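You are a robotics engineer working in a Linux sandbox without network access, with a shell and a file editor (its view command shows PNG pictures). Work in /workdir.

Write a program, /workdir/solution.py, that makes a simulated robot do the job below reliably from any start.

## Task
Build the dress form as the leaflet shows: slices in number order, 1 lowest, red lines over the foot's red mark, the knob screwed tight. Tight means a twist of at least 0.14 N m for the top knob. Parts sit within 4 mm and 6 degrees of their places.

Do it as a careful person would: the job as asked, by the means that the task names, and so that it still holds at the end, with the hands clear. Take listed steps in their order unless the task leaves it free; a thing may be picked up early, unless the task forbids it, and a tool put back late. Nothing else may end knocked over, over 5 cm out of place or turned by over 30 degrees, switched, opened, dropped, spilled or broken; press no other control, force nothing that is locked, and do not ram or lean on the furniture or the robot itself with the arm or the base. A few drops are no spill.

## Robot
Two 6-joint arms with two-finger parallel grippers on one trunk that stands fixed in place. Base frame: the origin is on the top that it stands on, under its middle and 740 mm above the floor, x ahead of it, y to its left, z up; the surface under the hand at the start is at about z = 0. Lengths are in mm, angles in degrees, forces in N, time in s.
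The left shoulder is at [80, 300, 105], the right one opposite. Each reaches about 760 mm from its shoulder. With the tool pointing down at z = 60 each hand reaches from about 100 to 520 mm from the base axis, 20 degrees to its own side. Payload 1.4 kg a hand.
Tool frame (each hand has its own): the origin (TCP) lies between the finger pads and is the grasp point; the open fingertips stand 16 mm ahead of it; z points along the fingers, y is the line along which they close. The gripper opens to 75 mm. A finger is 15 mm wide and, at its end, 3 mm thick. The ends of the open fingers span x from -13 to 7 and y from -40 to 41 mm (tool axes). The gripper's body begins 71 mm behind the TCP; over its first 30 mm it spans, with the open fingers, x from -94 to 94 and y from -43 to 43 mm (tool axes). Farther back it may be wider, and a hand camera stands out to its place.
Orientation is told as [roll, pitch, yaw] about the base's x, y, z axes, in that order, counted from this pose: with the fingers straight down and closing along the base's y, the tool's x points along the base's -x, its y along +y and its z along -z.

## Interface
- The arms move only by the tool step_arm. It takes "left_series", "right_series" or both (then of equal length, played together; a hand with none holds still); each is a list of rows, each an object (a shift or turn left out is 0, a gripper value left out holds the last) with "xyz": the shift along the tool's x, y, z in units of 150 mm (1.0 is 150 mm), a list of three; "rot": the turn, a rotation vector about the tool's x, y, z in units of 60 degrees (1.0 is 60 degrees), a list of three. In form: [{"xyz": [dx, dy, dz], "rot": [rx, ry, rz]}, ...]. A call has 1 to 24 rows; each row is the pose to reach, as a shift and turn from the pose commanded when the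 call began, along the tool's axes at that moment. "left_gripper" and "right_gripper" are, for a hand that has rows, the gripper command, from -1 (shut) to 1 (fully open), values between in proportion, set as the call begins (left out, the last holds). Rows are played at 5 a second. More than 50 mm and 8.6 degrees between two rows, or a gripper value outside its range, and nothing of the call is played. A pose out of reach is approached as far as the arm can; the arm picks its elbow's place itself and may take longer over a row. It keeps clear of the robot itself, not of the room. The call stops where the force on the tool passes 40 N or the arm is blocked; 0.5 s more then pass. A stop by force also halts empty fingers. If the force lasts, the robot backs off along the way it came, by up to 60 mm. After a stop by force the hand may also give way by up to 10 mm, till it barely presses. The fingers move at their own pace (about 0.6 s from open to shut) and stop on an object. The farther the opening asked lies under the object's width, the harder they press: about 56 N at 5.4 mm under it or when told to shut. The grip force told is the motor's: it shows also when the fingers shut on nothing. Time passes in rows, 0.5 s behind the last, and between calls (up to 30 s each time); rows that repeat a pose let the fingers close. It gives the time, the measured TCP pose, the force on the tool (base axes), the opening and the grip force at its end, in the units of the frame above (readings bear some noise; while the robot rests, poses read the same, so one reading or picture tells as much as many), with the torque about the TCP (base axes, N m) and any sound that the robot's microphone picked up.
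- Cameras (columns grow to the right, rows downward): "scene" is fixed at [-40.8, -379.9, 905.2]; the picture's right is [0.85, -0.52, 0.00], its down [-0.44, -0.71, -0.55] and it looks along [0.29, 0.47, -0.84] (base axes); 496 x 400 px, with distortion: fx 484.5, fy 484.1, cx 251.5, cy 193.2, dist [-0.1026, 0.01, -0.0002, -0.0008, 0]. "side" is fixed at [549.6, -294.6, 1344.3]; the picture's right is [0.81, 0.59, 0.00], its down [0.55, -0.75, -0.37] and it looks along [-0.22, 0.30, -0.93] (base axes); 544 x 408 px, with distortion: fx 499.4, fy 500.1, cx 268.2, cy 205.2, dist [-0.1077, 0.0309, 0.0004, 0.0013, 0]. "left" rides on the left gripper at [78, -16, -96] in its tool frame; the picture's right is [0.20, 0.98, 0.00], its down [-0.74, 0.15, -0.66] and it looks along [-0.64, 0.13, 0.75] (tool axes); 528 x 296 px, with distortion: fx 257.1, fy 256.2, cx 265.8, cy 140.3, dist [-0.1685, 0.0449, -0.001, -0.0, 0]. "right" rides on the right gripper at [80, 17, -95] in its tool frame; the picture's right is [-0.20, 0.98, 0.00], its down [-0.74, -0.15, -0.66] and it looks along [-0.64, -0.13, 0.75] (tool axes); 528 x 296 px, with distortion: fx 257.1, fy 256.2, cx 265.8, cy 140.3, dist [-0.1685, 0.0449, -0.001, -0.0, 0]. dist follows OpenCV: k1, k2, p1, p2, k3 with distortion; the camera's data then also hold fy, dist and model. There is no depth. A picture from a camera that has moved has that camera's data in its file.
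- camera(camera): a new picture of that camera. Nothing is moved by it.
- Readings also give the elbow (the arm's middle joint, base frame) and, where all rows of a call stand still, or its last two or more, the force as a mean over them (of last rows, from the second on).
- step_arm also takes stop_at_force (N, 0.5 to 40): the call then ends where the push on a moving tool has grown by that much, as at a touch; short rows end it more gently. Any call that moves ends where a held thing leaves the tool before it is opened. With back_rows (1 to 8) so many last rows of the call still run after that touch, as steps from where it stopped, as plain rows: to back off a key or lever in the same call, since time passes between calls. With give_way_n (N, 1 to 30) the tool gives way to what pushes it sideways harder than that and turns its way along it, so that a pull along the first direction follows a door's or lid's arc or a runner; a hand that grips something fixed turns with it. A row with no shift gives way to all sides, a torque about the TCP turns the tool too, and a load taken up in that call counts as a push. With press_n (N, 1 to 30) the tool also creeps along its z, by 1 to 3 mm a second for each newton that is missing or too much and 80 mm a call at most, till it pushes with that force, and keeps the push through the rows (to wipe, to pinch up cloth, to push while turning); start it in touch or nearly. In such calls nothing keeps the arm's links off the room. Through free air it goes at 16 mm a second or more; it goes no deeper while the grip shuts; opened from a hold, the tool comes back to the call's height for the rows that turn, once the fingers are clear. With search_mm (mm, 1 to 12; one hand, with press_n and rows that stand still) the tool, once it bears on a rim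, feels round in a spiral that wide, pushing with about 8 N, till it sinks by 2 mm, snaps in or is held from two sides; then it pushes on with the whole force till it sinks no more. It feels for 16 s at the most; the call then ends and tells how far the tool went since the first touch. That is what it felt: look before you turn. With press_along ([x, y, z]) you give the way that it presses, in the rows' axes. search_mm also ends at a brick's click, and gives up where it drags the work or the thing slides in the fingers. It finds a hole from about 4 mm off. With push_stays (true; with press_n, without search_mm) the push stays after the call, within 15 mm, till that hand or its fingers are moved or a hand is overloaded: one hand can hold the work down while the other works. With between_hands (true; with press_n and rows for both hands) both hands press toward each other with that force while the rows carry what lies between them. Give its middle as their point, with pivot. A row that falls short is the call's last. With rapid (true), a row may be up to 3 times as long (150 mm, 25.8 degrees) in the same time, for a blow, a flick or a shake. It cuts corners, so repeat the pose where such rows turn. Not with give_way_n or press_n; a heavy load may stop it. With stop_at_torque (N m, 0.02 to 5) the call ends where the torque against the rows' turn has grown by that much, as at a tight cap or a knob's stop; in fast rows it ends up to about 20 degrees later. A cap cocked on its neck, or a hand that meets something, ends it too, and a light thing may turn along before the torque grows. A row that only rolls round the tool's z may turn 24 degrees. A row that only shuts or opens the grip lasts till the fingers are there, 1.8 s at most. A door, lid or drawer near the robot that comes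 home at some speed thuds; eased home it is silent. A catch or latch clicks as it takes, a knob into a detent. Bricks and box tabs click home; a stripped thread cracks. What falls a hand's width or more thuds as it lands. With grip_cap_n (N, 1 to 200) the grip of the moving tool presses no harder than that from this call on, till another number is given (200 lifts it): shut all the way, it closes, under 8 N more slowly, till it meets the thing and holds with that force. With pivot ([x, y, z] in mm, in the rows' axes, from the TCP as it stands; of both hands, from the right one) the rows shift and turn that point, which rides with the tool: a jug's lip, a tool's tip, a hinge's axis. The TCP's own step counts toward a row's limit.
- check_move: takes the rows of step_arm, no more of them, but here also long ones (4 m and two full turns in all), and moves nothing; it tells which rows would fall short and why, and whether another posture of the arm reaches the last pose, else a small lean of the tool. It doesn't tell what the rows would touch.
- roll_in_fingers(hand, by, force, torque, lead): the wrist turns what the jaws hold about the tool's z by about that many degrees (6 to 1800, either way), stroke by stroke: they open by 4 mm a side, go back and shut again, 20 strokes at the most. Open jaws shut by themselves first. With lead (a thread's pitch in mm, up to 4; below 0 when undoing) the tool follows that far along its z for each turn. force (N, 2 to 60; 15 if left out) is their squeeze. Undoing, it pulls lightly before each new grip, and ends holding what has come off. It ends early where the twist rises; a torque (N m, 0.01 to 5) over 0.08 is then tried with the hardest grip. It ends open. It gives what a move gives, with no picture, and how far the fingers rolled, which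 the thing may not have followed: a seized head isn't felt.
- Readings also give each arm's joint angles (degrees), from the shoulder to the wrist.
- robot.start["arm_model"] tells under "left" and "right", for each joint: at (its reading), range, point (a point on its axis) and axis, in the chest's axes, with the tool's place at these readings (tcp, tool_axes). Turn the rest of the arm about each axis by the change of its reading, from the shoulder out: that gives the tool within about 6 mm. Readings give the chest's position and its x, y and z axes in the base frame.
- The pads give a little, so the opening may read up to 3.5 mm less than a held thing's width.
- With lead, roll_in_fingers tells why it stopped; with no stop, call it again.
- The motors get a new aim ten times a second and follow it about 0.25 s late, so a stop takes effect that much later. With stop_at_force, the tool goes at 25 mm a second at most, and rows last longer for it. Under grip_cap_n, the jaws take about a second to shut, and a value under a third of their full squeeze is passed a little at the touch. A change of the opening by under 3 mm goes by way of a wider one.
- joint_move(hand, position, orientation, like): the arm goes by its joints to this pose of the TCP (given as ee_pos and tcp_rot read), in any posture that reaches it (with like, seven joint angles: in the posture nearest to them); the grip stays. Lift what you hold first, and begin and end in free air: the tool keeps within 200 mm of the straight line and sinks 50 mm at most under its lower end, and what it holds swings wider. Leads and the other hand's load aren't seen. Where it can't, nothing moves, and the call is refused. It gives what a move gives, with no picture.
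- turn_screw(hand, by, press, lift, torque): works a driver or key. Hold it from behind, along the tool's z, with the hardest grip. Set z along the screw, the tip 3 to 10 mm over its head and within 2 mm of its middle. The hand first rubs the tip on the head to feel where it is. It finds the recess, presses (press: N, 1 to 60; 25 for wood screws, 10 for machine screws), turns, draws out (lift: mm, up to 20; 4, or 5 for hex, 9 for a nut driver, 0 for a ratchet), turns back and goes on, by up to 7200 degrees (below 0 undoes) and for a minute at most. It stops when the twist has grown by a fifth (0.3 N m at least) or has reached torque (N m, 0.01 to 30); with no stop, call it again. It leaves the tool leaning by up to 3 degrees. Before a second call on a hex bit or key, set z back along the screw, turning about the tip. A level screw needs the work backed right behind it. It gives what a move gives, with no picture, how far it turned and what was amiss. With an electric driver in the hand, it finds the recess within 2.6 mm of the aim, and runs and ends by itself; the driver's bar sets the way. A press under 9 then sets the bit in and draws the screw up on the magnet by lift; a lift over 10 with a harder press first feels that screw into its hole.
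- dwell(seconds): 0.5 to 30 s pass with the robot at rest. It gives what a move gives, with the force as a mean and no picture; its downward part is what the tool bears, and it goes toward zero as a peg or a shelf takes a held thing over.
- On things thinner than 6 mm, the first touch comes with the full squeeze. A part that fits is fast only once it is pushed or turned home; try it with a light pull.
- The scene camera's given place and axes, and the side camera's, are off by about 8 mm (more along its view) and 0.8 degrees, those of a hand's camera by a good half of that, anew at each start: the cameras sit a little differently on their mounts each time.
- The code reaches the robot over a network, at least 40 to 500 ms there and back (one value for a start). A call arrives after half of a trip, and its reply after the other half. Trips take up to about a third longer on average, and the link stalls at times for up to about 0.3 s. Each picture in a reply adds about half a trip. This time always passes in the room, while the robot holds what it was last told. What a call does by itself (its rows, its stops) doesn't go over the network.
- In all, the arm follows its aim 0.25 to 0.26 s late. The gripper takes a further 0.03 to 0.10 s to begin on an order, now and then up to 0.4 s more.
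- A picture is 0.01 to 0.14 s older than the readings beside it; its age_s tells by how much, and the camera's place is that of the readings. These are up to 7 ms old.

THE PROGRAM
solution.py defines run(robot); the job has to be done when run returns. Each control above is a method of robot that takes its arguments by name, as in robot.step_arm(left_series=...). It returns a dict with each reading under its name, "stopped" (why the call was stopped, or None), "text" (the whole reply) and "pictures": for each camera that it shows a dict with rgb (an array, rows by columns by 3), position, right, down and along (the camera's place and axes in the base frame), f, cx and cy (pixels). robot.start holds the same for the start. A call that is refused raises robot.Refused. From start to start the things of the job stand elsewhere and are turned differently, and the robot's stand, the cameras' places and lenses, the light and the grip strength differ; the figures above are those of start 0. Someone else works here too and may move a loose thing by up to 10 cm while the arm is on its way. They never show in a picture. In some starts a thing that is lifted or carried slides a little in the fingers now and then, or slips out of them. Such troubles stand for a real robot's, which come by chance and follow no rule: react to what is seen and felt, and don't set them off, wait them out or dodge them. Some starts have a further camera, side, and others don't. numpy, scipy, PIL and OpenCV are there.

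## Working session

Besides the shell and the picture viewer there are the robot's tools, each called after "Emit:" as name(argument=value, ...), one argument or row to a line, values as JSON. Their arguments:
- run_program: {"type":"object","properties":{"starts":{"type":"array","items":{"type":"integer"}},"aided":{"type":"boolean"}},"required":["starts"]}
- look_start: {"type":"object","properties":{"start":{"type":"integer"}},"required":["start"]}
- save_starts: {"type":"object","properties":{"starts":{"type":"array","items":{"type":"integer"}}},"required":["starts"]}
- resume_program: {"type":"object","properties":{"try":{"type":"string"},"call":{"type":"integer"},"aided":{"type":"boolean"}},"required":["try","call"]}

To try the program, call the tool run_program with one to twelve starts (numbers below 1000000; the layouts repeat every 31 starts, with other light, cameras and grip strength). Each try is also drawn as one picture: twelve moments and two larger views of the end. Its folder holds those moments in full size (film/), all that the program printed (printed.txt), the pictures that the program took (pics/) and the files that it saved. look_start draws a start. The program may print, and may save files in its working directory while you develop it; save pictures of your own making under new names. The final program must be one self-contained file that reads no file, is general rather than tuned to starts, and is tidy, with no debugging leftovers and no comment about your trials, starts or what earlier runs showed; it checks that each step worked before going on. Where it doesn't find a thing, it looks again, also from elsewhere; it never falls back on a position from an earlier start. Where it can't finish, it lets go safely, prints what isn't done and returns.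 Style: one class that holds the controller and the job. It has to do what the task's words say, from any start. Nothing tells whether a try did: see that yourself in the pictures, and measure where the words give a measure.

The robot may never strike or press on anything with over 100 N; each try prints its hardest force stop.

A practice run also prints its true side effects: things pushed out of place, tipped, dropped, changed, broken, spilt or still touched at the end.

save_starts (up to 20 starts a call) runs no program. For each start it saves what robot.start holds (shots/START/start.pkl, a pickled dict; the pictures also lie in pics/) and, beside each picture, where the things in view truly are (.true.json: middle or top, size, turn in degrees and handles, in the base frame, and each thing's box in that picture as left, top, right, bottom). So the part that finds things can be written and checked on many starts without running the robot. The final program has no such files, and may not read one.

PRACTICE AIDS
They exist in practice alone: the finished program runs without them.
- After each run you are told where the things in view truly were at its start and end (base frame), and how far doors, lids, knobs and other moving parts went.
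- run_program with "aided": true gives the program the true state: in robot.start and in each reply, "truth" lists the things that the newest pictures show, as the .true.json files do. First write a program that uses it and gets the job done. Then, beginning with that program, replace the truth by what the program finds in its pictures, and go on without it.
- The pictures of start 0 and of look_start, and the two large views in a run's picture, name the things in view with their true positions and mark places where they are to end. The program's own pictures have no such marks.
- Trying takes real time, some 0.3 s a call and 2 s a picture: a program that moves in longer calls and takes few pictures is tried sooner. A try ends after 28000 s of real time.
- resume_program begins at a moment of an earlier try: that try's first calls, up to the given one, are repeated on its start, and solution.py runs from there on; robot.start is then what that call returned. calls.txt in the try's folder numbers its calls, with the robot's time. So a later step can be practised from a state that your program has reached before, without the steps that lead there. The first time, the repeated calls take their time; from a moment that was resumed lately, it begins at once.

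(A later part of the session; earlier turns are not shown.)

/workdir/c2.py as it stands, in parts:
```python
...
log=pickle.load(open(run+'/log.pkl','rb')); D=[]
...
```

```bash
cd /workdir; ls; wc -l src/*.py *.py
```

```text
base.py
bexp.py
c1.py
c2.py
cal0.pkl
cal0.py
calx.py
cam.py
exp.py
g1.py
g2.py
g3.py
g4.py
k0.py
k1.py
k2.py
kin.py
lay.py
laydraw.py
log.pkl
mock.py
mont.py
pics
runs
shots
solution.py
src
start0
v
   91 src/a_head.py
  231 src/c_arm.py
   49 base.py
    3 bexp.py
   27 c1.py
   59 c2.py
   23 cal0.py
   19 calx.py
   28 cam.py
   60 exp.py
   12 g1.py
   14 g2.py
   27 g3.py
   10 g4.py
   14 k0.py
   11 k1.py
   12 k2.py
   34 kin.py
   16 lay.py
   21 laydraw.py
   27 mock.py
   15 mont.py
  382 solution.py
 1185 total
```

```bash
cd /workdir; cat src/a_head.py src/c_arm.py
```

```text
"""Builds the dress form: stem, hem plate, slices 1 to 9, neck and collar go on the rod, then the knob.

Lengths are in mm and angles in degrees. The arms' readings are some millimetres and degrees off, so
a Kalman filter learns each arm's errors, together with the places of the parts, from the edges that
the hand cameras see. All planning is done in that corrected frame.
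"""
import itertools

import cv2
import numpy as np
from scipy import ndimage
from scipy.optimize import linear_sum_assignment
from scipy.spatial.transform import Rotation

SIDE = {"left": 1, "right": -1}
JOINT_LOW = np.array([-148., -88, 2, -88, 2, -118])
JOINT_HIGH = np.array([173., 118, 175, 88, 178, 118])
FINGERS_DOWN = np.diag([-1., 1, -1])
WRIST_TO_TCP = np.array([44, 0, 166.3])
UP = np.array([0., 0, 1])
FULL_OPEN = 75.0

# Spread of an arm's unknown errors, in the order of the filter's state.
ARM_ERRORS = np.concatenate([
    [0.7, 0.7, 0.7, 2.0, 2.0, 2.0],     # joint offsets
    [4.0, 4.0, 4.0, 0.5, 0.5, 0.5],     # camera mount: shift, turn
    [4.0, 4.0, 3.0, 0.5, 0.5, 0.01],    # arm base: shift, turn
    [0.01, 0.1, 0.1, 0.5, 0.7, 0.5],    # sag per N m of gravity load
    [0.15, 0.05, 0.05, 0.05, 0.05, 0.1],  # play, to the side of the last motion
    [0.01, 0.05, 0.05, 0.15, 0.15, 0.15],  # play, to the side of the gravity load
])

# The hand as balls in the tool frame: x, y, z, radius. The fingers' y counts from the pad outward.
FINGER_BALLS = np.array([[4.5, 1.5, 13.5, 3], [-0.5, 1.5, 13.5, 3], [3, 3, 6, 4.5], [-4, 2, 6, 4], [1, 4, -4, 6.5],
                         [-10, 3, -4, 5.5], [-3, 7, -20, 11], [-22, 5, -22, 10], [-6, 13, -45, 19],
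                         [-36, 13, -50, 19], [-60, 13, -62, 15]])
BODY_BALLS = np.array([[x, y, -78, 19] for x in (-7, -36, -65) for y in (-30, 0, 30)]
                      + [[-84, 0, -92, 19]] + [[-44, 0, z, 35] for z in (-110, -140, -170, -200)], float)
CAMERA_BALLS = np.array([[5, -6, -121, 11], [25, -9, -120, 11], [45, -12, -119, 11], [65, -15, -117, 11],
                         [91, -18, -110, 20]], float)


class Trouble(Exception):
    """A step did not work."""


def rot(axis, angle):
    """Rotation matrices about x, y or z (axis 0, 1 or 2) for an array of angles."""
    angle = np.radians(angle)
    i, j = (axis + 1) % 3, (axis + 2) % 3
    matrix = np.zeros(np.shape(angle) + (3, 3))
    matrix[..., axis, axis] = 1
    matrix[..., i, i] = matrix[..., j, j] = np.cos(angle)
    matrix[..., j, i] = np.sin(angle)
    matrix[..., i, j] = -np.sin(angle)
    return matrix


def from_rotvec(vector):
    return Rotation.from_rotvec(vector, degrees=True).as_matrix()


def to_rotvec(matrix):
    return Rotation.from_matrix(matrix).as_rotvec(degrees=True)


def apply(matrix, vector):
    return (matrix @ np.asarray(vector, float)[..., None])[..., 0]


def inverse(matrix):
    return np.swapaxes(matrix, -1, -2)


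def wrap(angle):
    return (angle + 180) % 360 - 180


def length(vector):
    return np.linalg.norm(vector, axis=-1)


def bearing(vector):
    return np.degrees(np.arctan2(vector[..., 1], vector[..., 0]))


def hand_axes(heading, tilt):
    """Tool axes with a level closing line and the fingers tilted from straight down toward the heading."""
    return rot(2, heading) @ rot(1, -np.asarray(tilt)) @ FINGERS_DOWN


    # ---------------------------------------------------------------- kinematics

    @staticmethod
    def chain(hand, q):
        """Nominal TCP, tool axes, joint centres (shoulder to wrist) and wrist link axes at joint angles q."""
        side = SIDE[hand]
        plane = rot(2, -side * q[..., 0])
        shoulder = np.array([60, 300 * side, 105]) + apply(plane, [20, 0, 0])
        elbow = shoulder + apply(plane @ rot(1, q[..., 1]), [0, 0, 264])
        fourth = elbow + apply(plane @ rot(1, q[..., 1] + q[..., 2] - 90), [245, 0, 60])
        link = plane @ rot(1, q[..., 1] + q[..., 2] + q[..., 3] - 180)
        wrist = fourth + apply(link, [0, 0, -74])
        axes = link @ rot(0, side * (q[..., 4] - 90)) @ rot(2, side * q[..., 5]) @ FINGERS_DOWN
        return wrist + apply(axes, WRIST_TO_TCP), axes, (shoulder, elbow, fourth, wrist), link

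    @staticmethod
    def nominal_joints(hand, point, axes):
        """Joint angles of the nominal arm for a pose; a pose too far away gets an elbow beyond its range."""
        side = SIDE[hand]
        wrist = point - apply(axes, WRIST_TO_TCP) - [60, 300 * side, 105]
        plane = bearing(wrist)
        turn = rot(2, -plane) @ axes @ FINGERS_DOWN
        pitch = np.arctan2(turn[..., 0, 2], turn[..., 2, 2])
        out = length(wrist[..., :2]) - 20 + 74 * np.sin(pitch)
        up = wrist[..., 2] + 74 * np.cos(pitch)
        span = np.hypot(out, up)
        upper = np.arctan2(out, up) - np.arccos(np.clip((span ** 2 + 6071) / (528 * span), -1, 1))
        fore = np.degrees(np.arctan2(60, 245) - np.arctan2(up - 264 * np.cos(upper), out - 264 * np.sin(upper)))
        upper = np.degrees(upper)
        return np.stack([-side * plane, upper, wrap(fore - upper) + 90 - 90 * (span > 513),
                         wrap(np.degrees(pitch) - fore + 90),
                         90 + side * np.degrees(np.arcsin(np.clip(-turn[..., 1, 2], -1, 1))),
                         side * np.degrees(np.arctan2(turn[..., 1, 0], turn[..., 1, 1]))], -1)

    def gravity_load(self, hand, q):
        """Rough torque of the arm's own weight about each joint, in N m."""
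        side = SIDE[hand]
        point, axes, (shoulder, elbow, fourth, wrist), link = self.chain(hand, q)
        masses = [(1.4, (shoulder + elbow) / 2), (1.0, (elbow + fourth) / 2), (0.45, fourth), (0.4, wrist),
                  (0.9, point + apply(axes, [-35, 0, -90]))]
        joints = [(shoulder, link[..., 1], 0), (elbow, link[..., 1], 1), (fourth, link[..., 1], 3),
                  (wrist, side * link[..., 0], 4), (wrist, -side * axes[..., 2], 4)]
        loads = [np.zeros(q.shape[:-1])]
        for centre, axis, first in joints:
            lever = sum(mass * (place - centre) for mass, place in masses[first:])
            loads.append(9.81e-3 * (lever[..., 0] * axis[..., 1] - lever[..., 1] * axis[..., 0]))
        return np.stack(loads, -1)

    def joint_errors(self, hand, q, errors, way=0):
        load = self.gravity_load(hand, q)
        return (errors[..., :6] + errors[..., 18:24] * load + errors[..., 24:30] * way
                + errors[..., 30:36] * np.tanh(load / 0.1))

    def true_chain(self, hand, q, errors=None, way=0):
        """Like chain, but where the arm truly is when its joints read q."""
        errors = self.errors(hand) if errors is None else errors
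        point, axes, centres, link = self.chain(hand, q + self.joint_errors(hand, q, errors, way))
        base, lean = np.array([60, 300 * SIDE[hand], 0]), from_rotvec(errors[..., 15:18])
        point, *centres = [base + errors[..., 12:15] + apply(lean, p - base) for p in (point, *centres)]
        return point, lean @ axes, centres, lean @ link

    def joints_for(self, hand, point, axes):
        """The joint readings at which the tool truly has this pose."""
        errors = self.errors(hand)
        base, lean = np.array([60, 300 * SIDE[hand], 0]), from_rotvec(errors[15:18])
        q = self.nominal_joints(hand, base + apply(lean.T, point - base - errors[12:15]), lean.T @ axes)
        return q - self.joint_errors(hand, q - errors[:6], errors)

    @staticmethod
    def joint_room(q):
        return np.minimum(q - JOINT_LOW, JOINT_HIGH - q).min(-1)

    def read_pose(self, hand):
        turn = Rotation.from_euler("xyz", self.reading[hand + "_tcp_rot"], degrees=True).as_matrix()
        return np.array(self.reading[hand + "_ee_pos"], float), turn @ FINGERS_DOWN

    def joints(self, hand):
        return self.nominal_joints(hand, *self.read_pose(hand))

    def pose(self, hand):
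        return self.true_chain(hand, self.joints(hand), way=self.way[hand])[:2]

    def opening(self, hand):
        return self.reading[hand + "_grip_width"]

    # ---------------------------------------------------------------- clearance and routes

    def balls(self, hand, q, opening, load=None):
        """Centres and radii of balls round the arm: fingers and load first, then hand, wrist and links."""
        point, axes, (shoulder, elbow, fourth, wrist), link = self.true_chain(hand, q)
        finger = FINGER_BALLS + [0, opening / 2, 0, 0]
        local = [finger, finger * [1, -1, 1, 1], CAMERA_BALLS * [1, SIDE[hand], 1, 1], BODY_BALLS]
        local = np.vstack(local if load is None else [load] + local)
        links = [(wrist + apply(link, [55, 0, 0]), 40), (fourth + apply(link, [55, 0, -30]), 38), (fourth, 48)]
        links += [(elbow + (fourth - elbow) * part, 42) for part in (0.8, 0.6, 0.4, 0.2)]
        links += [(shoulder + (elbow - shoulder) * part, 60 if part == 1 else 42) for part in (1, 0.8, 0.6, 0.4, 0.2)]
        centres = np.concatenate([point[..., None, :] + local[:, :3] @ inverse(axes),
                                  np.stack([centre for centre, _ in links], -2)], -2)
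        return centres, np.concatenate([local[:, 3], [radius for _, radius in links]])

    def clearance(self, hand, q, opening, load=None, skip=(), low=False):
        """Least gap between the arm and all else. With low, fingertips and load may come down to the table."""
        centres, radii = self.balls(hand, q, opening, load)
        tips = np.arange(len(radii)) < 2 * len(FINGER_BALLS) + (0 if load is None else len(load))
        gap = centres[..., 2] - radii + 100 * (low & tips)
        posts = self.posts(skip)
        across = np.maximum(length(centres[..., None, :2] - posts[:, :2]) - posts[:, 2], 0)
        above = np.maximum(centres[..., None, 2] - posts[:, 3], 0)
        to_posts = np.hypot(across, above) - radii[:, None]
        to_posts[..., -9:, 0 if hand == "left" else 1] = np.inf
        gap = np.minimum(gap, to_posts.min(-1))
        cells = np.moveaxis((centres - ROOM_CORNER) / ROOM_CELL, -1, 0)
        gap = np.minimum(gap, ndimage.map_coordinates(self.room, cells, order=1, mode="nearest") - radii)
        other = self.other(hand)
        far, far_radii = self.balls(other, self.joints(other), FULL_OPEN)
        big = far_radii > 18
        to_other = (length(centres[..., None, :] - far[big]) - far_radii[big]).min(-1) - radii - 25
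        to_self = (length(centres[..., :-9, None, :] - centres[..., None, -5:, :]) - radii[-5:]).min(-1) - radii[:-9]
        return np.minimum(np.minimum(gap, to_other).min(-1), to_self.min(-1) - 5)

    def route(self, hand, goal, opening, load=None):
        """Joint-space corners of a free way to the goal, found by two random trees; None if there is none."""
        start = self.joints(hand)
        gaps = self.clearance(hand, np.array([start, goal]), opening, load)
        weight = np.array([7, 8, 6, 4, 3.5, 2.2])

        def free(a, b):
            path = np.linspace(a, b, int(length((b - a) * weight) / 12) + 2)
            wanted = np.minimum(gaps[0] - 2 + 0.15 * length((path - start) * weight),
                                gaps[1] - 2 + 0.15 * length((path - goal) * weight))
            return bool((self.clearance(hand, path, opening, load) > np.minimum(wanted, 22)).all())

        if free(start, goal):
            return [goal]
        trees = [[[start]], [[goal]]]
        for attempt in range(1500):
            grown, met = trees[attempt % 2], trees[1 - attempt % 2]
            aim = start + (goal - start) * self.random.random() + self.random.normal(0, [20, 25, 25, 30, 25, 30])
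            aim = np.clip(aim, JOINT_LOW + 5, JOINT_HIGH - 5)
            branch = min(grown, key=lambda way: length((way[-1] - aim) * weight))
            aim = branch[-1] + (aim - branch[-1]) * min(1, 250 / length((aim - branch[-1]) * weight))
            if not free(branch[-1], aim):
                continue
            grown.append(branch + [aim])
            partner = min(met, key=lambda way: length((way[-1] - aim) * weight))
            if free(aim, partner[-1]):
                corners = (grown[-1] + partner[::-1])[::1 - 2 * (attempt % 2)]
                short, at = [], 0
                while at < len(corners) - 1:
                    at = next(k for k in range(len(corners) - 1, at, -1) if k == at + 1 or free(corners[at], corners[k]))
                    short.append(corners[at])
                return short
        return None

    # ---------------------------------------------------------------- moving

    def note(self, reply):
        """Takes in a reply's readings and keeps track of the way that each joint last turned."""
        before = {hand: self.joints(hand) for hand in SIDE}
        self.reading.update(reply)
        for hand in SIDE:
            self.way[hand] = np.clip(self.way[hand] + (self.joints(hand) - before[hand]) / 0.12, -1, 1)
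        return reply

    def play(self, hand, path, opening=None, **options):
        """Plays joint readings, one a row. Tells whether the arm got to the end without a stop."""
        path = np.atleast_2d(path)
        for first in range(0, len(path), 24):
            part = path[first:first + 24]
            here, here_axes = self.read_pose(hand)
            points, axes = self.chain(hand, part)[:2]
            rows = [{"xyz": (shift / 150).tolist(), "rot": (turn / 60).tolist()}
                    for shift, turn in zip((points - here) @ here_axes, to_rotvec(here_axes.T @ axes))]
            grip = {} if opening is None else {hand + "_gripper": float(np.clip(opening / 37.5 - 1, -1, 1))}
            reply = self.note(self.robot.step_arm(**{hand + "_series": rows}, **grip, **options))
            if reply["stopped"] or any("out of reach" in key for key in reply):
                return False
            if len(part) > 1:
                last_step = part[-1] - part[-2]
                self.way[hand] = np.where(np.abs(last_step) > 0.3, np.sign(last_step), self.way[hand])
        return True

    def rows_between(self, hand, start, goal, stride):
        """Joint readings from start to goal, the tool moving by at most stride and 7 degrees a row."""
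        fine = np.linspace(start, goal, 30)
        points, axes = self.chain(hand, fine)[:2]
        turns = length(to_rotvec(inverse(axes[:-1]) @ axes[1:]))
        count = 29 * max(length(np.diff(points, axis=0)).max() / stride, turns.max() / 7, np.abs(goal - start).max() / 290)
        return np.linspace(start, goal, int(count) + 2)[1:]

    def travel(self, hand, goal, opening=None):
        """Goes to joint readings through free air."""
        for _ in range(4):
            load = self.load_balls(hand)
            corners = self.route(hand, goal, max(self.opening(hand), opening or 0), load)
            if corners is None:
                break
            corners = [self.joints(hand)] + corners
            stride = 42 if load is None else 30
            if self.play(hand, np.vstack([self.rows_between(hand, a, b, stride)
                                          for a, b in zip(corners, corners[1:])]), opening):
                return
        raise Trouble(f"the {hand} arm found no free way")

    def slide(self, hand, point, axes=None, stride=20, **options):
        """Moves the tool along a straight line."""
        here, here_axes = self.pose(hand)
        turn = np.zeros(3) if axes is None else to_rotvec(here_axes.T @ axes)
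        count = int(max(length(point - here) / stride, length(turn) / 6)) + 1
        parts = np.arange(count + 1)[:, None] / count
        path = self.joints_for(hand, here + parts * (point - here), here_axes @ from_rotvec(parts * turn))
        return self.play(hand, path[1:] - path[0] + self.joints(hand), **options)

    def settle(self, hand, point, axes, within=0.7, tries=4):
        """Corrects the pose until friction leaves no more than a small error."""
        for _ in range(tries):
            here, here_axes = self.pose(hand)
            if length(point - here) < within and length(to_rotvec(here_axes.T @ axes)) < 0.8:
                break
            self.slide(hand, point, axes, stride=10)

    def grip(self, hand, opening, force=200):
        """Sets the fingers, the arm at rest, and waits for them."""
        rows = [{"xyz": [0, 0, 0], "rot": [0, 0, 0]}] * 4
        self.note(self.robot.step_arm(**{hand + "_series": rows, hand + "_gripper": min(opening / 37.5 - 1, 1)},
                                      grip_cap_n=force))

    @staticmethod
    def other(hand):
        return "left" if hand == "right" else "right"
```

```bash
cd /workdir; cat exp.py bexp.py mock.py lay.py mont.py
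```

```text
ROOM_CORNER=np.array([-120.,-800,0]); ROOM_CELL=8
class Exp:
#ARM
    def __init__(self,robot):
        self.robot=robot; self.reading=dict(robot.start); self.way={h:np.zeros(6) for h in SIDE}; self.random=np.random.default_rng(0)
        self.T={t['name']:t for t in robot.start['truth']}; self.log=[]; self.foot=[329,107]; self.load={h:None for h in SIDE}
        X,Y,Z=np.meshgrid(np.arange(-120,900,8),np.arange(-800,1100,8),np.arange(0,400,8),indexing='ij')
        occ=((X-520+0.09*(Y-100)>Z*0.53)&(Z<270)&(Y>-160)&(Y<290))|((Y<-255)&(X>200)&(Z<48))
        self.room=ndimage.distance_transform_edt(~occ)*8-4
    def errors(self,h): x=xs[h]; return np.r_[x[:12],x[30:36],x[12:30]]
    def load_balls(self,h): return self.load[h]
    def posts(self,skip):
        P=[[60,300,55,150],[60,-300,55,150],[-5,0,40,1000],[0,0,55,90]]
        for n,t in self.T.items():
            if n in skip or 'rail' in n: continue
            c=t['centre']; a,b,hh=t['size']
            if 'foot' in n: P+=[[c[0],c[1],53,14],[c[0],c[1],7,252]]
            else: P+=[[*(np.array(c)+rot(2,t['yaw'])@[k*(a-b)/2,0,0])[:2],b/2+1,hh] for k in(-1,0,1)]
        return np.array(P,float)
    def cam(self,c,tag):
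        r=self.robot.camera(camera=c); self.log.append((tag,dict({k:v for k,v in self.reading.items() if k.startswith(('left_','right_'))},way=dict(self.way),pictures=r['pictures'],truth=r['truth']))); return r
    def say(self,h,tag):
        r=self.reading; print(tag,'t',r['t'],self.pose(h)[0].round(1),'F',r[h+'_force'],'T',r[h+'_ft_torque'],'w',r[h+'_grip_width'],r[h+'_gripper_force'],r['stopped'] or '',[l for l in r['text'].split('\n') if not l.startswith(('left_','right_','t:','chest','left joints'))])
    def tr(self,*names):
        r=self.cam('side','side'); print('   ',[(t['name'][-9:],t['centre'],t['yaw'],t['tilt'],[(k,v) for k,v in t.items() if k not in('name','centre','yaw','tilt','size','box','foot_top_z')]) for t in r['truth'] if any(n in t['name'] for n in names)])
    def go(self,h,p,R,**k):
        q=self.joints_for(h,p,R); assert self.joint_room(q)>1,q; self.travel(h,q,**k)
    def pick(self,h,name,head,tilt,w,z=19):
        c=self.T[name]['centre']; R=hand_axes(head,tilt); p=np.r_[c[:2],z]-rot(2,head)@[5,0,0]
        print('clear',self.clearance(h,self.joints_for(h,p,R),w,skip=[name],low=True))
        self.go(h,p+UP*60,R,opening=w); self.cam(h,'pre '+name)
        self.slide(h,p,R,stride=10); self.settle(h,p,R); self.say(h,'at'); self.cam(h,'at '+name)
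        self.grip(h,0); self.say(h,'shut'); self.cam(h,'shut '+name); self.T.pop(name)
        self.slide(h,p+UP*60,R); self.load[h]=np.array([[0,0,5,30.]]); self.cam(h,'held '+name)
    def thread(self,h,name,head,tilt,w,off=(0,0,0)):
        R=hand_axes(head,tilt); p=np.array([*self.foot,275.])-rot(2,head)@[5,0,0]+off
        self.go(h,p+UP*12,R); self.cam(h,'high '+name); self.slide(h,p,R); self.settle(h,p,R); self.say(h,'over'); self.cam(h,'over '+name)
        ok=self.slide(h,p-UP*45,R,stride=4,stop_at_force=8); self.say(h,'ins'); self.cam(h,'in '+name); self.tr(name,'foot')
        if ok: self.slide(h,p-UP*85,R,stride=8,stop_at_force=8); self.say(h,'ins'); self.cam(h,'in '+name)
        self.grip(h,w); self.say(h,'open'); self.load[h]=None; self.tr(name,'foot')
        self.slide(h,p+UP*5,R)
    def main(self):
        h='left'
        self.go('right',np.array([300,-400,300.]),hand_axes(-10,35))
        self.pick(h,'turned stem',20,33,50,z=24); self.thread(h,'turned stem',-35,33,50)
        R=hand_axes(-65,40); p=np.array([329,107,215.])
        self.go(h,p+UP*65,R,opening=50); self.slide(h,p,R); self.grip(h,0); self.say(h,'rod'); self.cam(h,'rod'); self.tr('foot')
        for a in(5,10,25,50):
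            self.slide(h,p,hand_axes(-65+a,40)); self.say(h,'turn'); self.tr('foot')
        self.note(self.robot.dwell(seconds=1)); self.say(h,'dwell')
        self.slide(h,p+UP*15,hand_axes(-15,40),stride=4); self.note(self.robot.dwell(seconds=1)); self.say(h,'lift'); self.tr('foot')
        R=hand_axes(-15,40)
        self.slide(h,p,R,stride=4); self.grip(h,50); self.slide(h,p+UP*65,R); self.tr('foot','two')
        f=[t for t in self.log[-1][1]['truth'] if 'foot' in t['name']][0]; self.foot=f['centre'][:2]; fy=f['yaw'] if f['yaw']>-80 else -41
        self.pick(h,'number two slice',-22,33,75,z=19); self.thread(h,'number two slice',fy,33,75)
def run(robot):
    import pickle
    e=Exp(robot)
    try: e.main()
    finally: pickle.dump(e.log,open('log.pkl','wb'))
import sys
s=open('src/a_head.py').read()+''.join(l for l in open('calx.py') if l.startswith('xs='))+open(sys.argv[1]).read().replace('#ARM\n',open('src/c_arm.py').read())
open('solution.py','w').write(s)
"kinematic stand-in for dry runs"
import pickle,numpy as np
from kin import *
class Mock:
    class Refused(Exception): pass
    def __init__(s,i):
        s.start=pickle.load(open(f'shots/{i}/start.pkl','rb')); s.st={k:v for k,v in s.start.items() if k.startswith(('left_','right_'))}; s.t=0; s.n=0
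        from lay import truth
        s.start['truth']=list(truth(i).values())
    def rep(s,**k): return dict(s.st,t=s.t,stopped=None,text='',pictures={},truth=s.start['truth'],**k)
    def step_arm(s,**k):
        s.n+=1; ex={}
        for h in SG:
            if h+'_series' not in k: continue
            rows=k[h+'_series']; assert 1<=len(rows)<=24
            p0=np.array(s.st[h+'_ee_pos']);R=Rot.from_euler('xyz',s.st[h+'_tcp_rot'],degrees=True).as_matrix()@R0; lp,lR=p0,R
            for r in rows:
                p=p0+R@np.array(r['xyz'])*150; RR=R@Rot.from_rotvec(np.array(r['rot'])*60,degrees=True).as_matrix()
                assert np.linalg.norm(p-lp)<50 and Rot.from_matrix(lR.T@RR).magnitude()<np.radians(8.6),'row too long'
                if margin(ik(h,p,RR))<0: ex={'out of reach':1}; print('MOCK out of reach',h,p.round(),ik(h,p,RR)); break
                lp,lR=p,RR
            s.t+=0.5+len(rows)/5
            s.st[h+'_ee_pos']=list(lp); s.st[h+'_tcp_rot']=list(Rot.from_matrix(lR@R0).as_euler('xyz',degrees=True))
            if h+'_gripper' in k: s.st[h+'_grip_width']=(k[h+'_gripper']+1)*37.5
        return s.rep(**ex)
    def dwell(s,**k): return s.rep()
    def camera(s,camera): return dict(stopped=None,text='',pictures={camera:s.start['pictures'][camera]},truth=s.start['truth'])
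import json,glob,pickle,numpy as np
def truth(i):
    T={}
    for f in glob.glob(f'shots/{i}/pics/*.true.json'):
        for t in json.load(open(f))['things']: T[t['name']]=t
    return T
if __name__=='__main__':
    import collections
    A=collections.defaultdict(list)
    for i in range(31):
        T=truth(i); s=pickle.load(open(f'shots/{i}/start.pkl','rb'))
        print(i,len(T),list(s['pictures']),s['left_ee_pos'],s['right_ee_pos'],s['left_tcp_rot'],T.get('dress form foot',{}).get('centre'),T.get('dress form foot',{}).get('yaw'),s['pictures']['scene']['position'])
        for n,t in T.items(): A[n].append(t['centre']+[t['yaw'],t['tilt']]+t['size'])
    np.set_printoptions(linewidth=200,suppress=True)
    for n,a in A.items():
        a=np.array(a); print(n,len(a),a.min(0),a.max(0))
import sys,cv2,numpy as np
def mont(files,out,cols=2,sc=2.0,crop=None):
    ims=[]
    for f in files:
        im=cv2.imread(f) if isinstance(f,str) else f
        if crop: im=im[crop[1]:crop[3],crop[0]:crop[2]]
        im=cv2.resize(im,None,fx=sc,fy=sc,interpolation=cv2.INTER_CUBIC)
        if isinstance(f,str): cv2.putText(im,f.split('/')[-1][:-4],(3,14),0,0.5,(0,255,0),1)
        ims.append(im)
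    H=max(i.shape[0] for i in ims);W=max(i.shape[1] for i in ims)
    ims=[cv2.copyMakeBorder(i,0,H-i.shape[0],0,W-i.shape[1],0) for i in ims]
    while len(ims)%cols: ims.append(np.zeros_like(ims[0]))
    cv2.imwrite(out,np.vstack([np.hstack(ims[r:r+cols]) for r in range(0,len(ims),cols)]))
if __name__=='__main__':
    mont(sys.argv[3:],'v/a.png',int(sys.argv[1]),float(sys.argv[2]))
```

```bash
cd /workdir; cat cam.py cal0.py calx.py c2.py kin.py k2.py; python3 - <<'E'
import pickle
L=pickle.load(open('runs/008_start0/log.pkl','rb'))
print([t for t,_ in L])
print(L[0][1]['pictures']['left'].keys())
E
ls runs/008_start0/pics
```

```text
import numpy as np,cv2,pickle
from kin import *
def Rcam(p): 
    M=np.array([p['right'],p['down'],p['along']]).T
    u,_,v=np.linalg.svd(M); return u@v
def proj(p,X,C=None,R=None):
    C=p['position'] if C is None else C; R=Rcam(p) if R is None else R
    Y=(np.asarray(X,float)-C)@R; x=Y[...,0]/Y[...,2]; y=Y[...,1]/Y[...,2]; k1,k2,p1,p2,k3=p['dist']; r=x*x+y*y
    g=1+r*(k1+r*(k2+r*k3))
    return np.stack([p['f']*(x*g+2*p1*x*y+p2*(r+2*x*x))+p['cx'],p['fy']*(y*g+p1*(r+2*y*y)+2*p2*x*y)+p['cy']],-1)
def rays(p,uv):
    K=np.array([[p['f'],0,p['cx']],[0,p['fy'],p['cy']],[0,0,1]])
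    u=cv2.undistortPointsIter(np.asarray(uv,float).reshape(-1,1,2),K,np.array(p['dist']),None,None,(3,30,1e-9)).reshape(-1,2)
    return np.c_[u,np.ones(len(u))]
def holes(rgb):
    g=rgb[...,0].astype(np.float32)*0.5+rgb[...,1]*0.5
    cl=cv2.morphologyEx(g,cv2.MORPH_CLOSE,np.ones((11,11),np.uint8))
    d=(cl-g)/(cl+1)
    m=((d>0.45)&(cl>150)).astype(np.uint8)
    n,lab,st,ce=cv2.connectedComponentsWithStats(m)
    out=[]
    for i in range(1,n):
        x,y,w,h,a=st[i]
        if a<6 or a<0.5*w*h or max(w,h)>11 or d[lab==i].max()<0.6: continue
        mm=cv2.dilate((lab==i).astype(np.uint8),np.ones((3,3),np.uint8))>0
        ys,xs=np.nonzero(mm); wt=np.clip(d[mm]-0.15,0,1)
        out.append([(xs*wt).sum()/wt.sum(),(ys*wt).sum()/wt.sum()])
    return np.array(out)
from cam import *
def rmat(rpy): return Rot.from_euler('xyz',rpy,degrees=True).as_matrix()@R0
rv=lambda w:Rot.from_rotvec(w,degrees=True).as_matrix()
xs=pickle.load(open('cal0.pkl','rb'))
src=open('c2.py').read(); exec(src[src.index('def torques'):src.index('prev={}')])
MC={'left':np.array([78.6,-15.5,-96.9]),'right':np.array([79.6,16.4,-94.2])}
def mount(h):
    s=SG[h]; M=np.array([[0.2027*s,0.9792,0],[-0.7385,0.153*s,-0.6567],[-0.643,0.133*s,0.7542]]).T; u,_,v=np.linalg.svd(M); return u@v
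def tool(h,q):
    x=xs[h]; tau=torques(h,q); q=q+x[:6]+x[12:18]*tau+x[24:30]*np.tanh(tau/0.1)
    p,R=fk(h,q); Rb=rv(x[33:36]); o=np.array([60,300*SG[h],0]); return Rb@(p-o)+o+x[30:33],Rb@R
def campose(h,pic):
    RR=Rcam(pic)@mount(h).T; q=ik(h,pic['position']-RR@MC[h],RR); p,R=tool(h,q); x=xs[h]
    return p+R@(MC[h]+x[6:9]),R@rv(x[9:12])@mount(h)
def rectify(pic,C,R,o,a,b,ra,rb,s):
    A,B=np.meshgrid(np.arange(*ra,1/s),np.arange(*rb,1/s)); X=np.array(o)+A[...,None]*a+B[...,None]*b
    uv=proj(pic,X,C,R).astype(np.float32)
    return cv2.remap(pic['rgb'][...,::-1],uv[...,0],uv[...,1],cv2.INTER_CUBIC)
def grid(im,ra,rb,s,step=20):
    im=im.copy(); ov=im.copy()
    for a in range(int(np.ceil(ra[0]/step))*step,ra[1],step): cv2.line(ov,(int((a-ra[0])*s),0),(int((a-ra[0])*s),9999),(0,255,0),1); cv2.putText(im,str(a),(int((a-ra[0])*s)+1,10),0,.35,(255,0,0))
    for a in range(int(np.ceil(rb[0]/step))*step,rb[1],step): cv2.line(ov,(0,int((a-rb[0])*s)),(9999,int((a-rb[0])*s)),(0,255,0),1); cv2.putText(im,str(a),(1,int((a-rb[0])*s)-1),0,.35,(255,0,0))
    return cv2.addWeighted(im,.75,ov,.25,0)
rv=lambda w:Rot.from_rotvec(w,degrees=True).as_matrix()
xs={'left':np.array([-0.2372, -0.0014, -0.322, -1.8213, -1.547, -0.8401, 3.9818, 2.1219, -3.5966, 0.3806, -0.0507, -0.4138, 0.0, 0.0298, 0.0382, -0.0026, 0.3567, 0.1422, -0.1051, 0.0051, -0.0077, -0.0057, -0.0429, -0.0081, 0.0, -0.0, -0.0072, -0.0404, 0.3363, 0.1154, -5.2824, 2.4724, -1.286, 0.3076, -0.725, 0.0148]),'right':np.array([0.0091, 0.0993, 0.0202, 1.7401, 0.6326, -2.1169, -2.5876, 0.1572, -4.2842, 0.4702, -0.0555, -0.6491, 0.0, -0.0097, 0.1528, 0.366, 1.1736, 0.1394, -0.1331, 0.0498, -0.0395, -0.0061, -0.0008, 0.053, 0.0, 0.0022, 0.0005, 0.0396, 0.1515, 0.1205, 9.641, 3.5714, -0.5535, 0.1091, -1.0029, 0.0006])}
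def torques(h,q):
    p,R,P=fk(h,q,True); n=rz(-SG[h]*q[0])@[0,1,0]
    g=p+R@[-35,0,-90]
    ms=[(1.4,(P[0]+P[1])/2),(1.0,(P[1]+P[2])/2),(0.45,P[2]),(0.4,P[3]),(0.9,g)]
    a5=rz(-SG[h]*q[0])@ry(q[1]+q[2]+q[3]-180)@[SG[h],0,0]; a6=-R[:,2]*SG[h]
    t=lambda o,a,k:sum(m*np.cross(c-o,[0,0,-9.81e-3])@a for m,c in ms[k:])
    return np.array([0,t(P[0],n,0),t(P[1],n,1),t(P[2],n,3),t(P[3],a5,4),t(P[3],a6,4)])
def tool(h,q):
    x=xs[h]; tau=torques(h,q); q=q+x[:6]+x[12:18]*tau+x[24:30]*np.tanh(tau/0.1)
    p,R=fk(h,q); Rb=rv(x[33:36]); o=np.array([60,300*SG[h],0]); return Rb@(p-o)+o+x[30:33],Rb@R

def read(h,p,R):
    p=np.array(p,float); a,A=p.copy(),R.copy()
    for _ in range(5):
        b,Bm=tool(h,ik(h,a,A)); a=a+p-b; A=R@Bm.T@A
    return a,A
def true(b,h): return tool(h,ik(h,*b.pose(h)))
from cam import *
from lay import truth
from scipy.optimize import least_squares
import sys
np.set_printoptions(precision=2,suppress=True,linewidth=160)
def rmat(rpy): return Rot.from_euler('xyz',rpy,degrees=True).as_matrix()@R0
rv=lambda w:Rot.from_rotvec(w,degrees=True).as_matrix()
run=sys.argv[1]; T=truth(int(run.split('start')[1]))
X0=np.array([t['centre'][:2]+[17 if 'slice' in n else 18] for n,t in T.items() if 'slice' in n or 'neck' in n],float)
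log=pickle.load(open(run+'/log.pkl','rb')); D=[]
def torques(h,q):
    p,R,P=fk(h,q,True); n=rz(-SG[h]*q[0])@[0,1,0]
    g=p+R@[-35,0,-90]
    ms=[(1.4,(P[0]+P[1])/2),(1.0,(P[1]+P[2])/2),(0.45,P[2]),(0.4,P[3]),(0.9,g)]
    a5=rz(-SG[h]*q[0])@ry(q[1]+q[2]+q[3]-180)@[SG[h],0,0]; a6=-R[:,2]*SG[h]
    t=lambda o,a,k:sum(m*np.cross(c-o,[0,0,-9.81e-3])@a for m,c in ms[k:])
    return np.array([0,t(P[0],n,0),t(P[1],n,1),t(P[2],n,3),t(P[3],a5,4),t(P[3],a6,4)])
prev={}
for tag,e in log:
  if tag=='cal':
    h=list(e['pictures'])[0]; p=e['pictures'][h]
    pp,RR=np.array(e[h+'_ee_pos']),rmat(e[h+'_tcp_rot']); q=ik(h,pp,RR)
    D.append(dict(h=h,p=p,U=holes(p['rgb']),q=q,mc=RR.T@(p['position']-pp),mR=RR.T@Rcam(p),tau=torques(h,q),dir=np.sign(q-prev.get(h,q)))); prev[h]=q
for h in SG: print(h,np.mean([d['mc'] for d in D if d['h']==h],0),np.std([d['mc'] for d in D if d['h']==h],0))
for h in SG:
    DD=[d for d in D if d['h']==h]; mc=np.mean([d['mc'] for d in DD],0); mR=Rot.from_matrix([d['mR'] for d in DD]).mean().as_matrix(); print(mR.T.round(4).tolist())
    for d in DD:
        RR=Rcam(d['p'])@mR.T; d['q']=ik(h,d['p']['position']-RR@mc,RR); d['mc']=mc; d['mR']=mR
def campose(d,x):
    q=d['q']+x[:6]+x[12:18]*d['tau']+x[18:24]*d['dir']+x[24:30]*np.tanh(d['tau']/0.1)
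    p,R=fk(d['h'],q); Rb=rv(x[33:36]); o=np.array([60,300*SG[d['h']],0]); p=Rb@(p-o)+o+x[30:33]; R=Rb@R
    return p+R@(d['mc']+x[6:9]),R@rv(x[9:12])@d['mR']
def fit(use,X,xs,thr):
    sig=np.r_[[2]*6,[3]*3,[1]*3,[1]*6,[.3]*6,[.3]*6,[3]*3,[.5]*3]*np.repeat([u if u else 1e-4 for u in use],6)
    A=[]
    for d in D:
        P=proj(d['p'],X,*campose(d,xs[d['h']])); dd=np.linalg.norm(P[:,None]-d['U'][None],axis=2); i=np.nonzero(dd.min(1)<thr)[0]; A.append((i,d['U'][dd.argmin(1)[i]]))
    def f(z):
        x={'left':z[:36]*sig,'right':z[36:72]*sig}; XX=X0+np.c_[z[72:].reshape(-1,2),np.zeros(len(X0))]
        return np.concatenate([(proj(d['p'],XX[i],*campose(d,x[d['h']]))-U).ravel()/0.3 for d,(i,U) in zip(D,A)]+[z[:72],z[72:]/1.5])
    n=sum(len(i) for i,_ in A)*2; z=np.zeros(72+2*len(X0)); act=np.nonzero(np.r_[sig,sig,np.ones(2*len(X0))]>1e-3)[0]
    for it in range(3):
        r=f(z); J=np.array([(f(z+1e-3*np.eye(len(z))[k])-r)/1e-3 for k in act]).T; dz=np.zeros(len(act))
        for _ in range(1 if it==0 else 10):
            w=np.ones(len(r))
            if it: w[:n]=1/(1+((r+J@dz)[:n]/1.0)**2)
            dz=-np.linalg.solve(J.T@(J*w[:,None]),J.T@(w*r))
        z[act]+=dz
    r=f(z)[:n]*.3
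    print(use,n//2,'rms',r.std().round(3),'med',np.median(np.abs(r)).round(3))
    return X0+np.c_[z[72:].reshape(-1,2),np.zeros(len(X0))],{'left':z[:36]*sig,'right':z[36:72]*sig}
xs={h:np.zeros(36) for h in SG}; X=X0
for thr in(20,8): X,xs=fit([1,1,0,0,0,0],X,xs,thr)
for use in([1,1,0,0,0,0],[1,1,1,0,0,0],[1,1,1,1,0,0],[1,1,1,0,1,0],[1,1,0,0,0,1],[1,1,1,0,0,1],[1,1,1,1,0,1],[1,1,1,0,1,1],[1,1,1,1,1,1]):
    X,xs=fit(use,X,xs,4)
    if sum(use) in(6,):
        for h in SG: print(xs[h].reshape(6,6))
print((X-X0)[:,:2].T, list(T))
pickle.dump(xs,open('cal0.pkl','wb'))
import numpy as np
from scipy.spatial.transform import Rotation as Rot
R0=np.diag([-1.,1,-1])
def rx(a): c,s=np.cos(np.radians(a)),np.sin(np.radians(a)); return np.array([[1,0,0],[0,c,-s],[0,s,c]])
def ry(a): c,s=np.cos(np.radians(a)),np.sin(np.radians(a)); return np.array([[c,0,s],[0,1,0],[-s,0,c]])
def rz(a): c,s=np.cos(np.radians(a)),np.sin(np.radians(a)); return np.array([[c,-s,0],[s,c,0],[0,0,1]])
LO=np.array([-148,-88,2,-88,2,-118.]);HI=np.array([173,118,175,88,178,118.])
SG={'left':1,'right':-1}
def fk(h,q,full=False):
    s=SG[h]; R=rz(-s*q[0]); p1=np.array([60,300*s,105.])+R@[20,0,0]
    R=R@ry(q[1]); p2=p1+R@[0,0,264]
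    R=R@ry(q[2]-90); p3=p2+R@[245,0,60]
    R=R@ry(q[3]-90); p4=p3+R@[0,0,-74]
    R=R@rx(s*(q[4]-90))@rz(s*q[5])@R0
    p=p4+R@[44,0,166.3]
    return (p,R,[p1,p2,p3,p4]) if full else (p,R)
def wrap(a): return (a+180)%360-180
def ik(h,p,R):
    s=SG[h]; W=np.array(p)-R@[44,0,166.3]-[60,300*s,105]
    a=np.degrees(np.arctan2(W[1],W[0])); r=np.hypot(W[0],W[1])-20
    M=rz(-a)@R@R0   # = ry(f) rx(b) rz(c)
    b=np.degrees(np.arcsin(np.clip(-M[1,2],-1,1))); f=np.degrees(np.arctan2(M[0,2],M[2,2])); c=np.degrees(np.arctan2(M[1,0],M[1,1]))
    x=r+74*np.sin(np.radians(f)); z=W[2]+74*np.cos(np.radians(f))
    L1,L2=264,np.hypot(245,60); d=np.hypot(x,z)
    k=(L1*L1+d*d-L2*L2)/(2*L1*d)
    if abs(k)>1: return None
    q2=np.degrees(np.arctan2(x,z)-np.arccos(k))
    ex,ez=L1*np.sin(np.radians(q2)),L1*np.cos(np.radians(q2))
    f3=np.degrees(np.arctan2(60,245)-np.arctan2(z-ez,x-ex))
    return np.array([-s*a,q2,wrap(f3-q2)+90,wrap(f-f3+90),90+s*b,s*c])
def margin(q): return -99 if q is None else min((q-LO).min(),(HI-q).min())
def grasp(head,tilt):
    "tilt>0: camera underneath, fingers point to heading"
    return rz(head)@ry(-tilt)@R0
from kin import *
from lay import truth
for i in range(31):
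    f=truth(i)['dress form foot']; c=f['centre'][:2]; s=''
    for h in SG:
        def mt(hd):
            for t in range(20,61):
                if all(margin(ik(h,np.r_[c,z]-rz(hd)@[5,0,0],grasp(hd,t)))>4 for z in(278,200)): return t
            return 99
        r=np.degrees(np.arctan2(c[1]-300*SG[h],c[0]-60)); d=(f['yaw']-r+90)%180-90
        s+=' | %s dist %3d off %4d tilt %2d best %2d'%(h[0],np.hypot(c[0]-60,c[1]-300*SG[h]),d,mt(r+d),mt(r))
    print('%2d'%i,s)
['pre turned stem', 'at turned stem', 'shut turned stem', 'held turned stem', 'high turned stem', 'over turned stem', 'in turned stem', 'side', 'in turned stem', 'side', 'rod', 'side', 'side', 'side', 'side', 'side', 'side', 'side', 'pre number two slice', 'at number two slice', 'shut number two slice', 'held number two slice', 'high number two slice', 'over number two slice', 'in number two slice', 'side', 'in number two slice', 'side']
dict_keys(['position', 'right', 'down', 'along', 'f', 'cx', 'cy', 'fy', 'dist', 'model', 'age_s', 'rgb'])
000_left.json
000_left.png
000_right.json
000_right.png
000_scene.json
000_scene.png
000_side.json
000_side.png
003_left.json
003_left.png
009_left.json
009_left.png
011_left.json
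011_left.png
014_left.json
014_left.png
016_left.json
016_left.png
020_left.json
020_left.png
023_left.json
023_left.png
024_side.json
024_side.png
026_left.json
026_left.png
028_side.json
028_side.png
035_left.json
035_left.png
036_side.json
036_side.png
038_side.json
038_side.png
040_side.json
040_side.png
042_side.json
042_side.png
045_side.json
045_side.png
050_side.json
050_side.png
054_side.json
054_side.png
058_left.json
058_left.png
065_left.json
065_left.png
067_left.json
067_left.png
070_left.json
070_left.png
072_left.json
072_left.png
079_left.json
079_left.png
082_left.json
082_left.png
083_side.json
083_side.png
085_left.json
085_left.png
087_side.json
087_side.png
```

View /workdir/start0/pics/000_side.png

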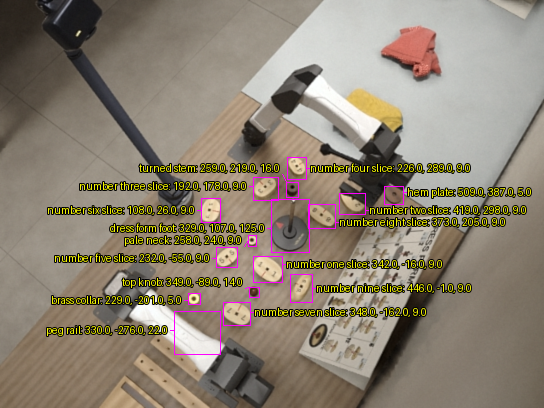

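```bash
cd /workdir; P=runs/008_start0/pics; python3 mont.py 3 1.2 $P/003_left.png $P/009_left.png $P/011_left.png $P/014_left.png $P/016_left.png $P/020_left.png $P/023_left.png $P/026_left.png $P/035_left.png; cp v/a.png v/b.png;  python3 mont.py 3 1.2 $P/058_left.png $P/065_left.png $P/067_left.png $P/070_left.png $P/072_left.png $P/079_left.png $P/082_left.png $P/085_left.png
```

```text
(no output)
```

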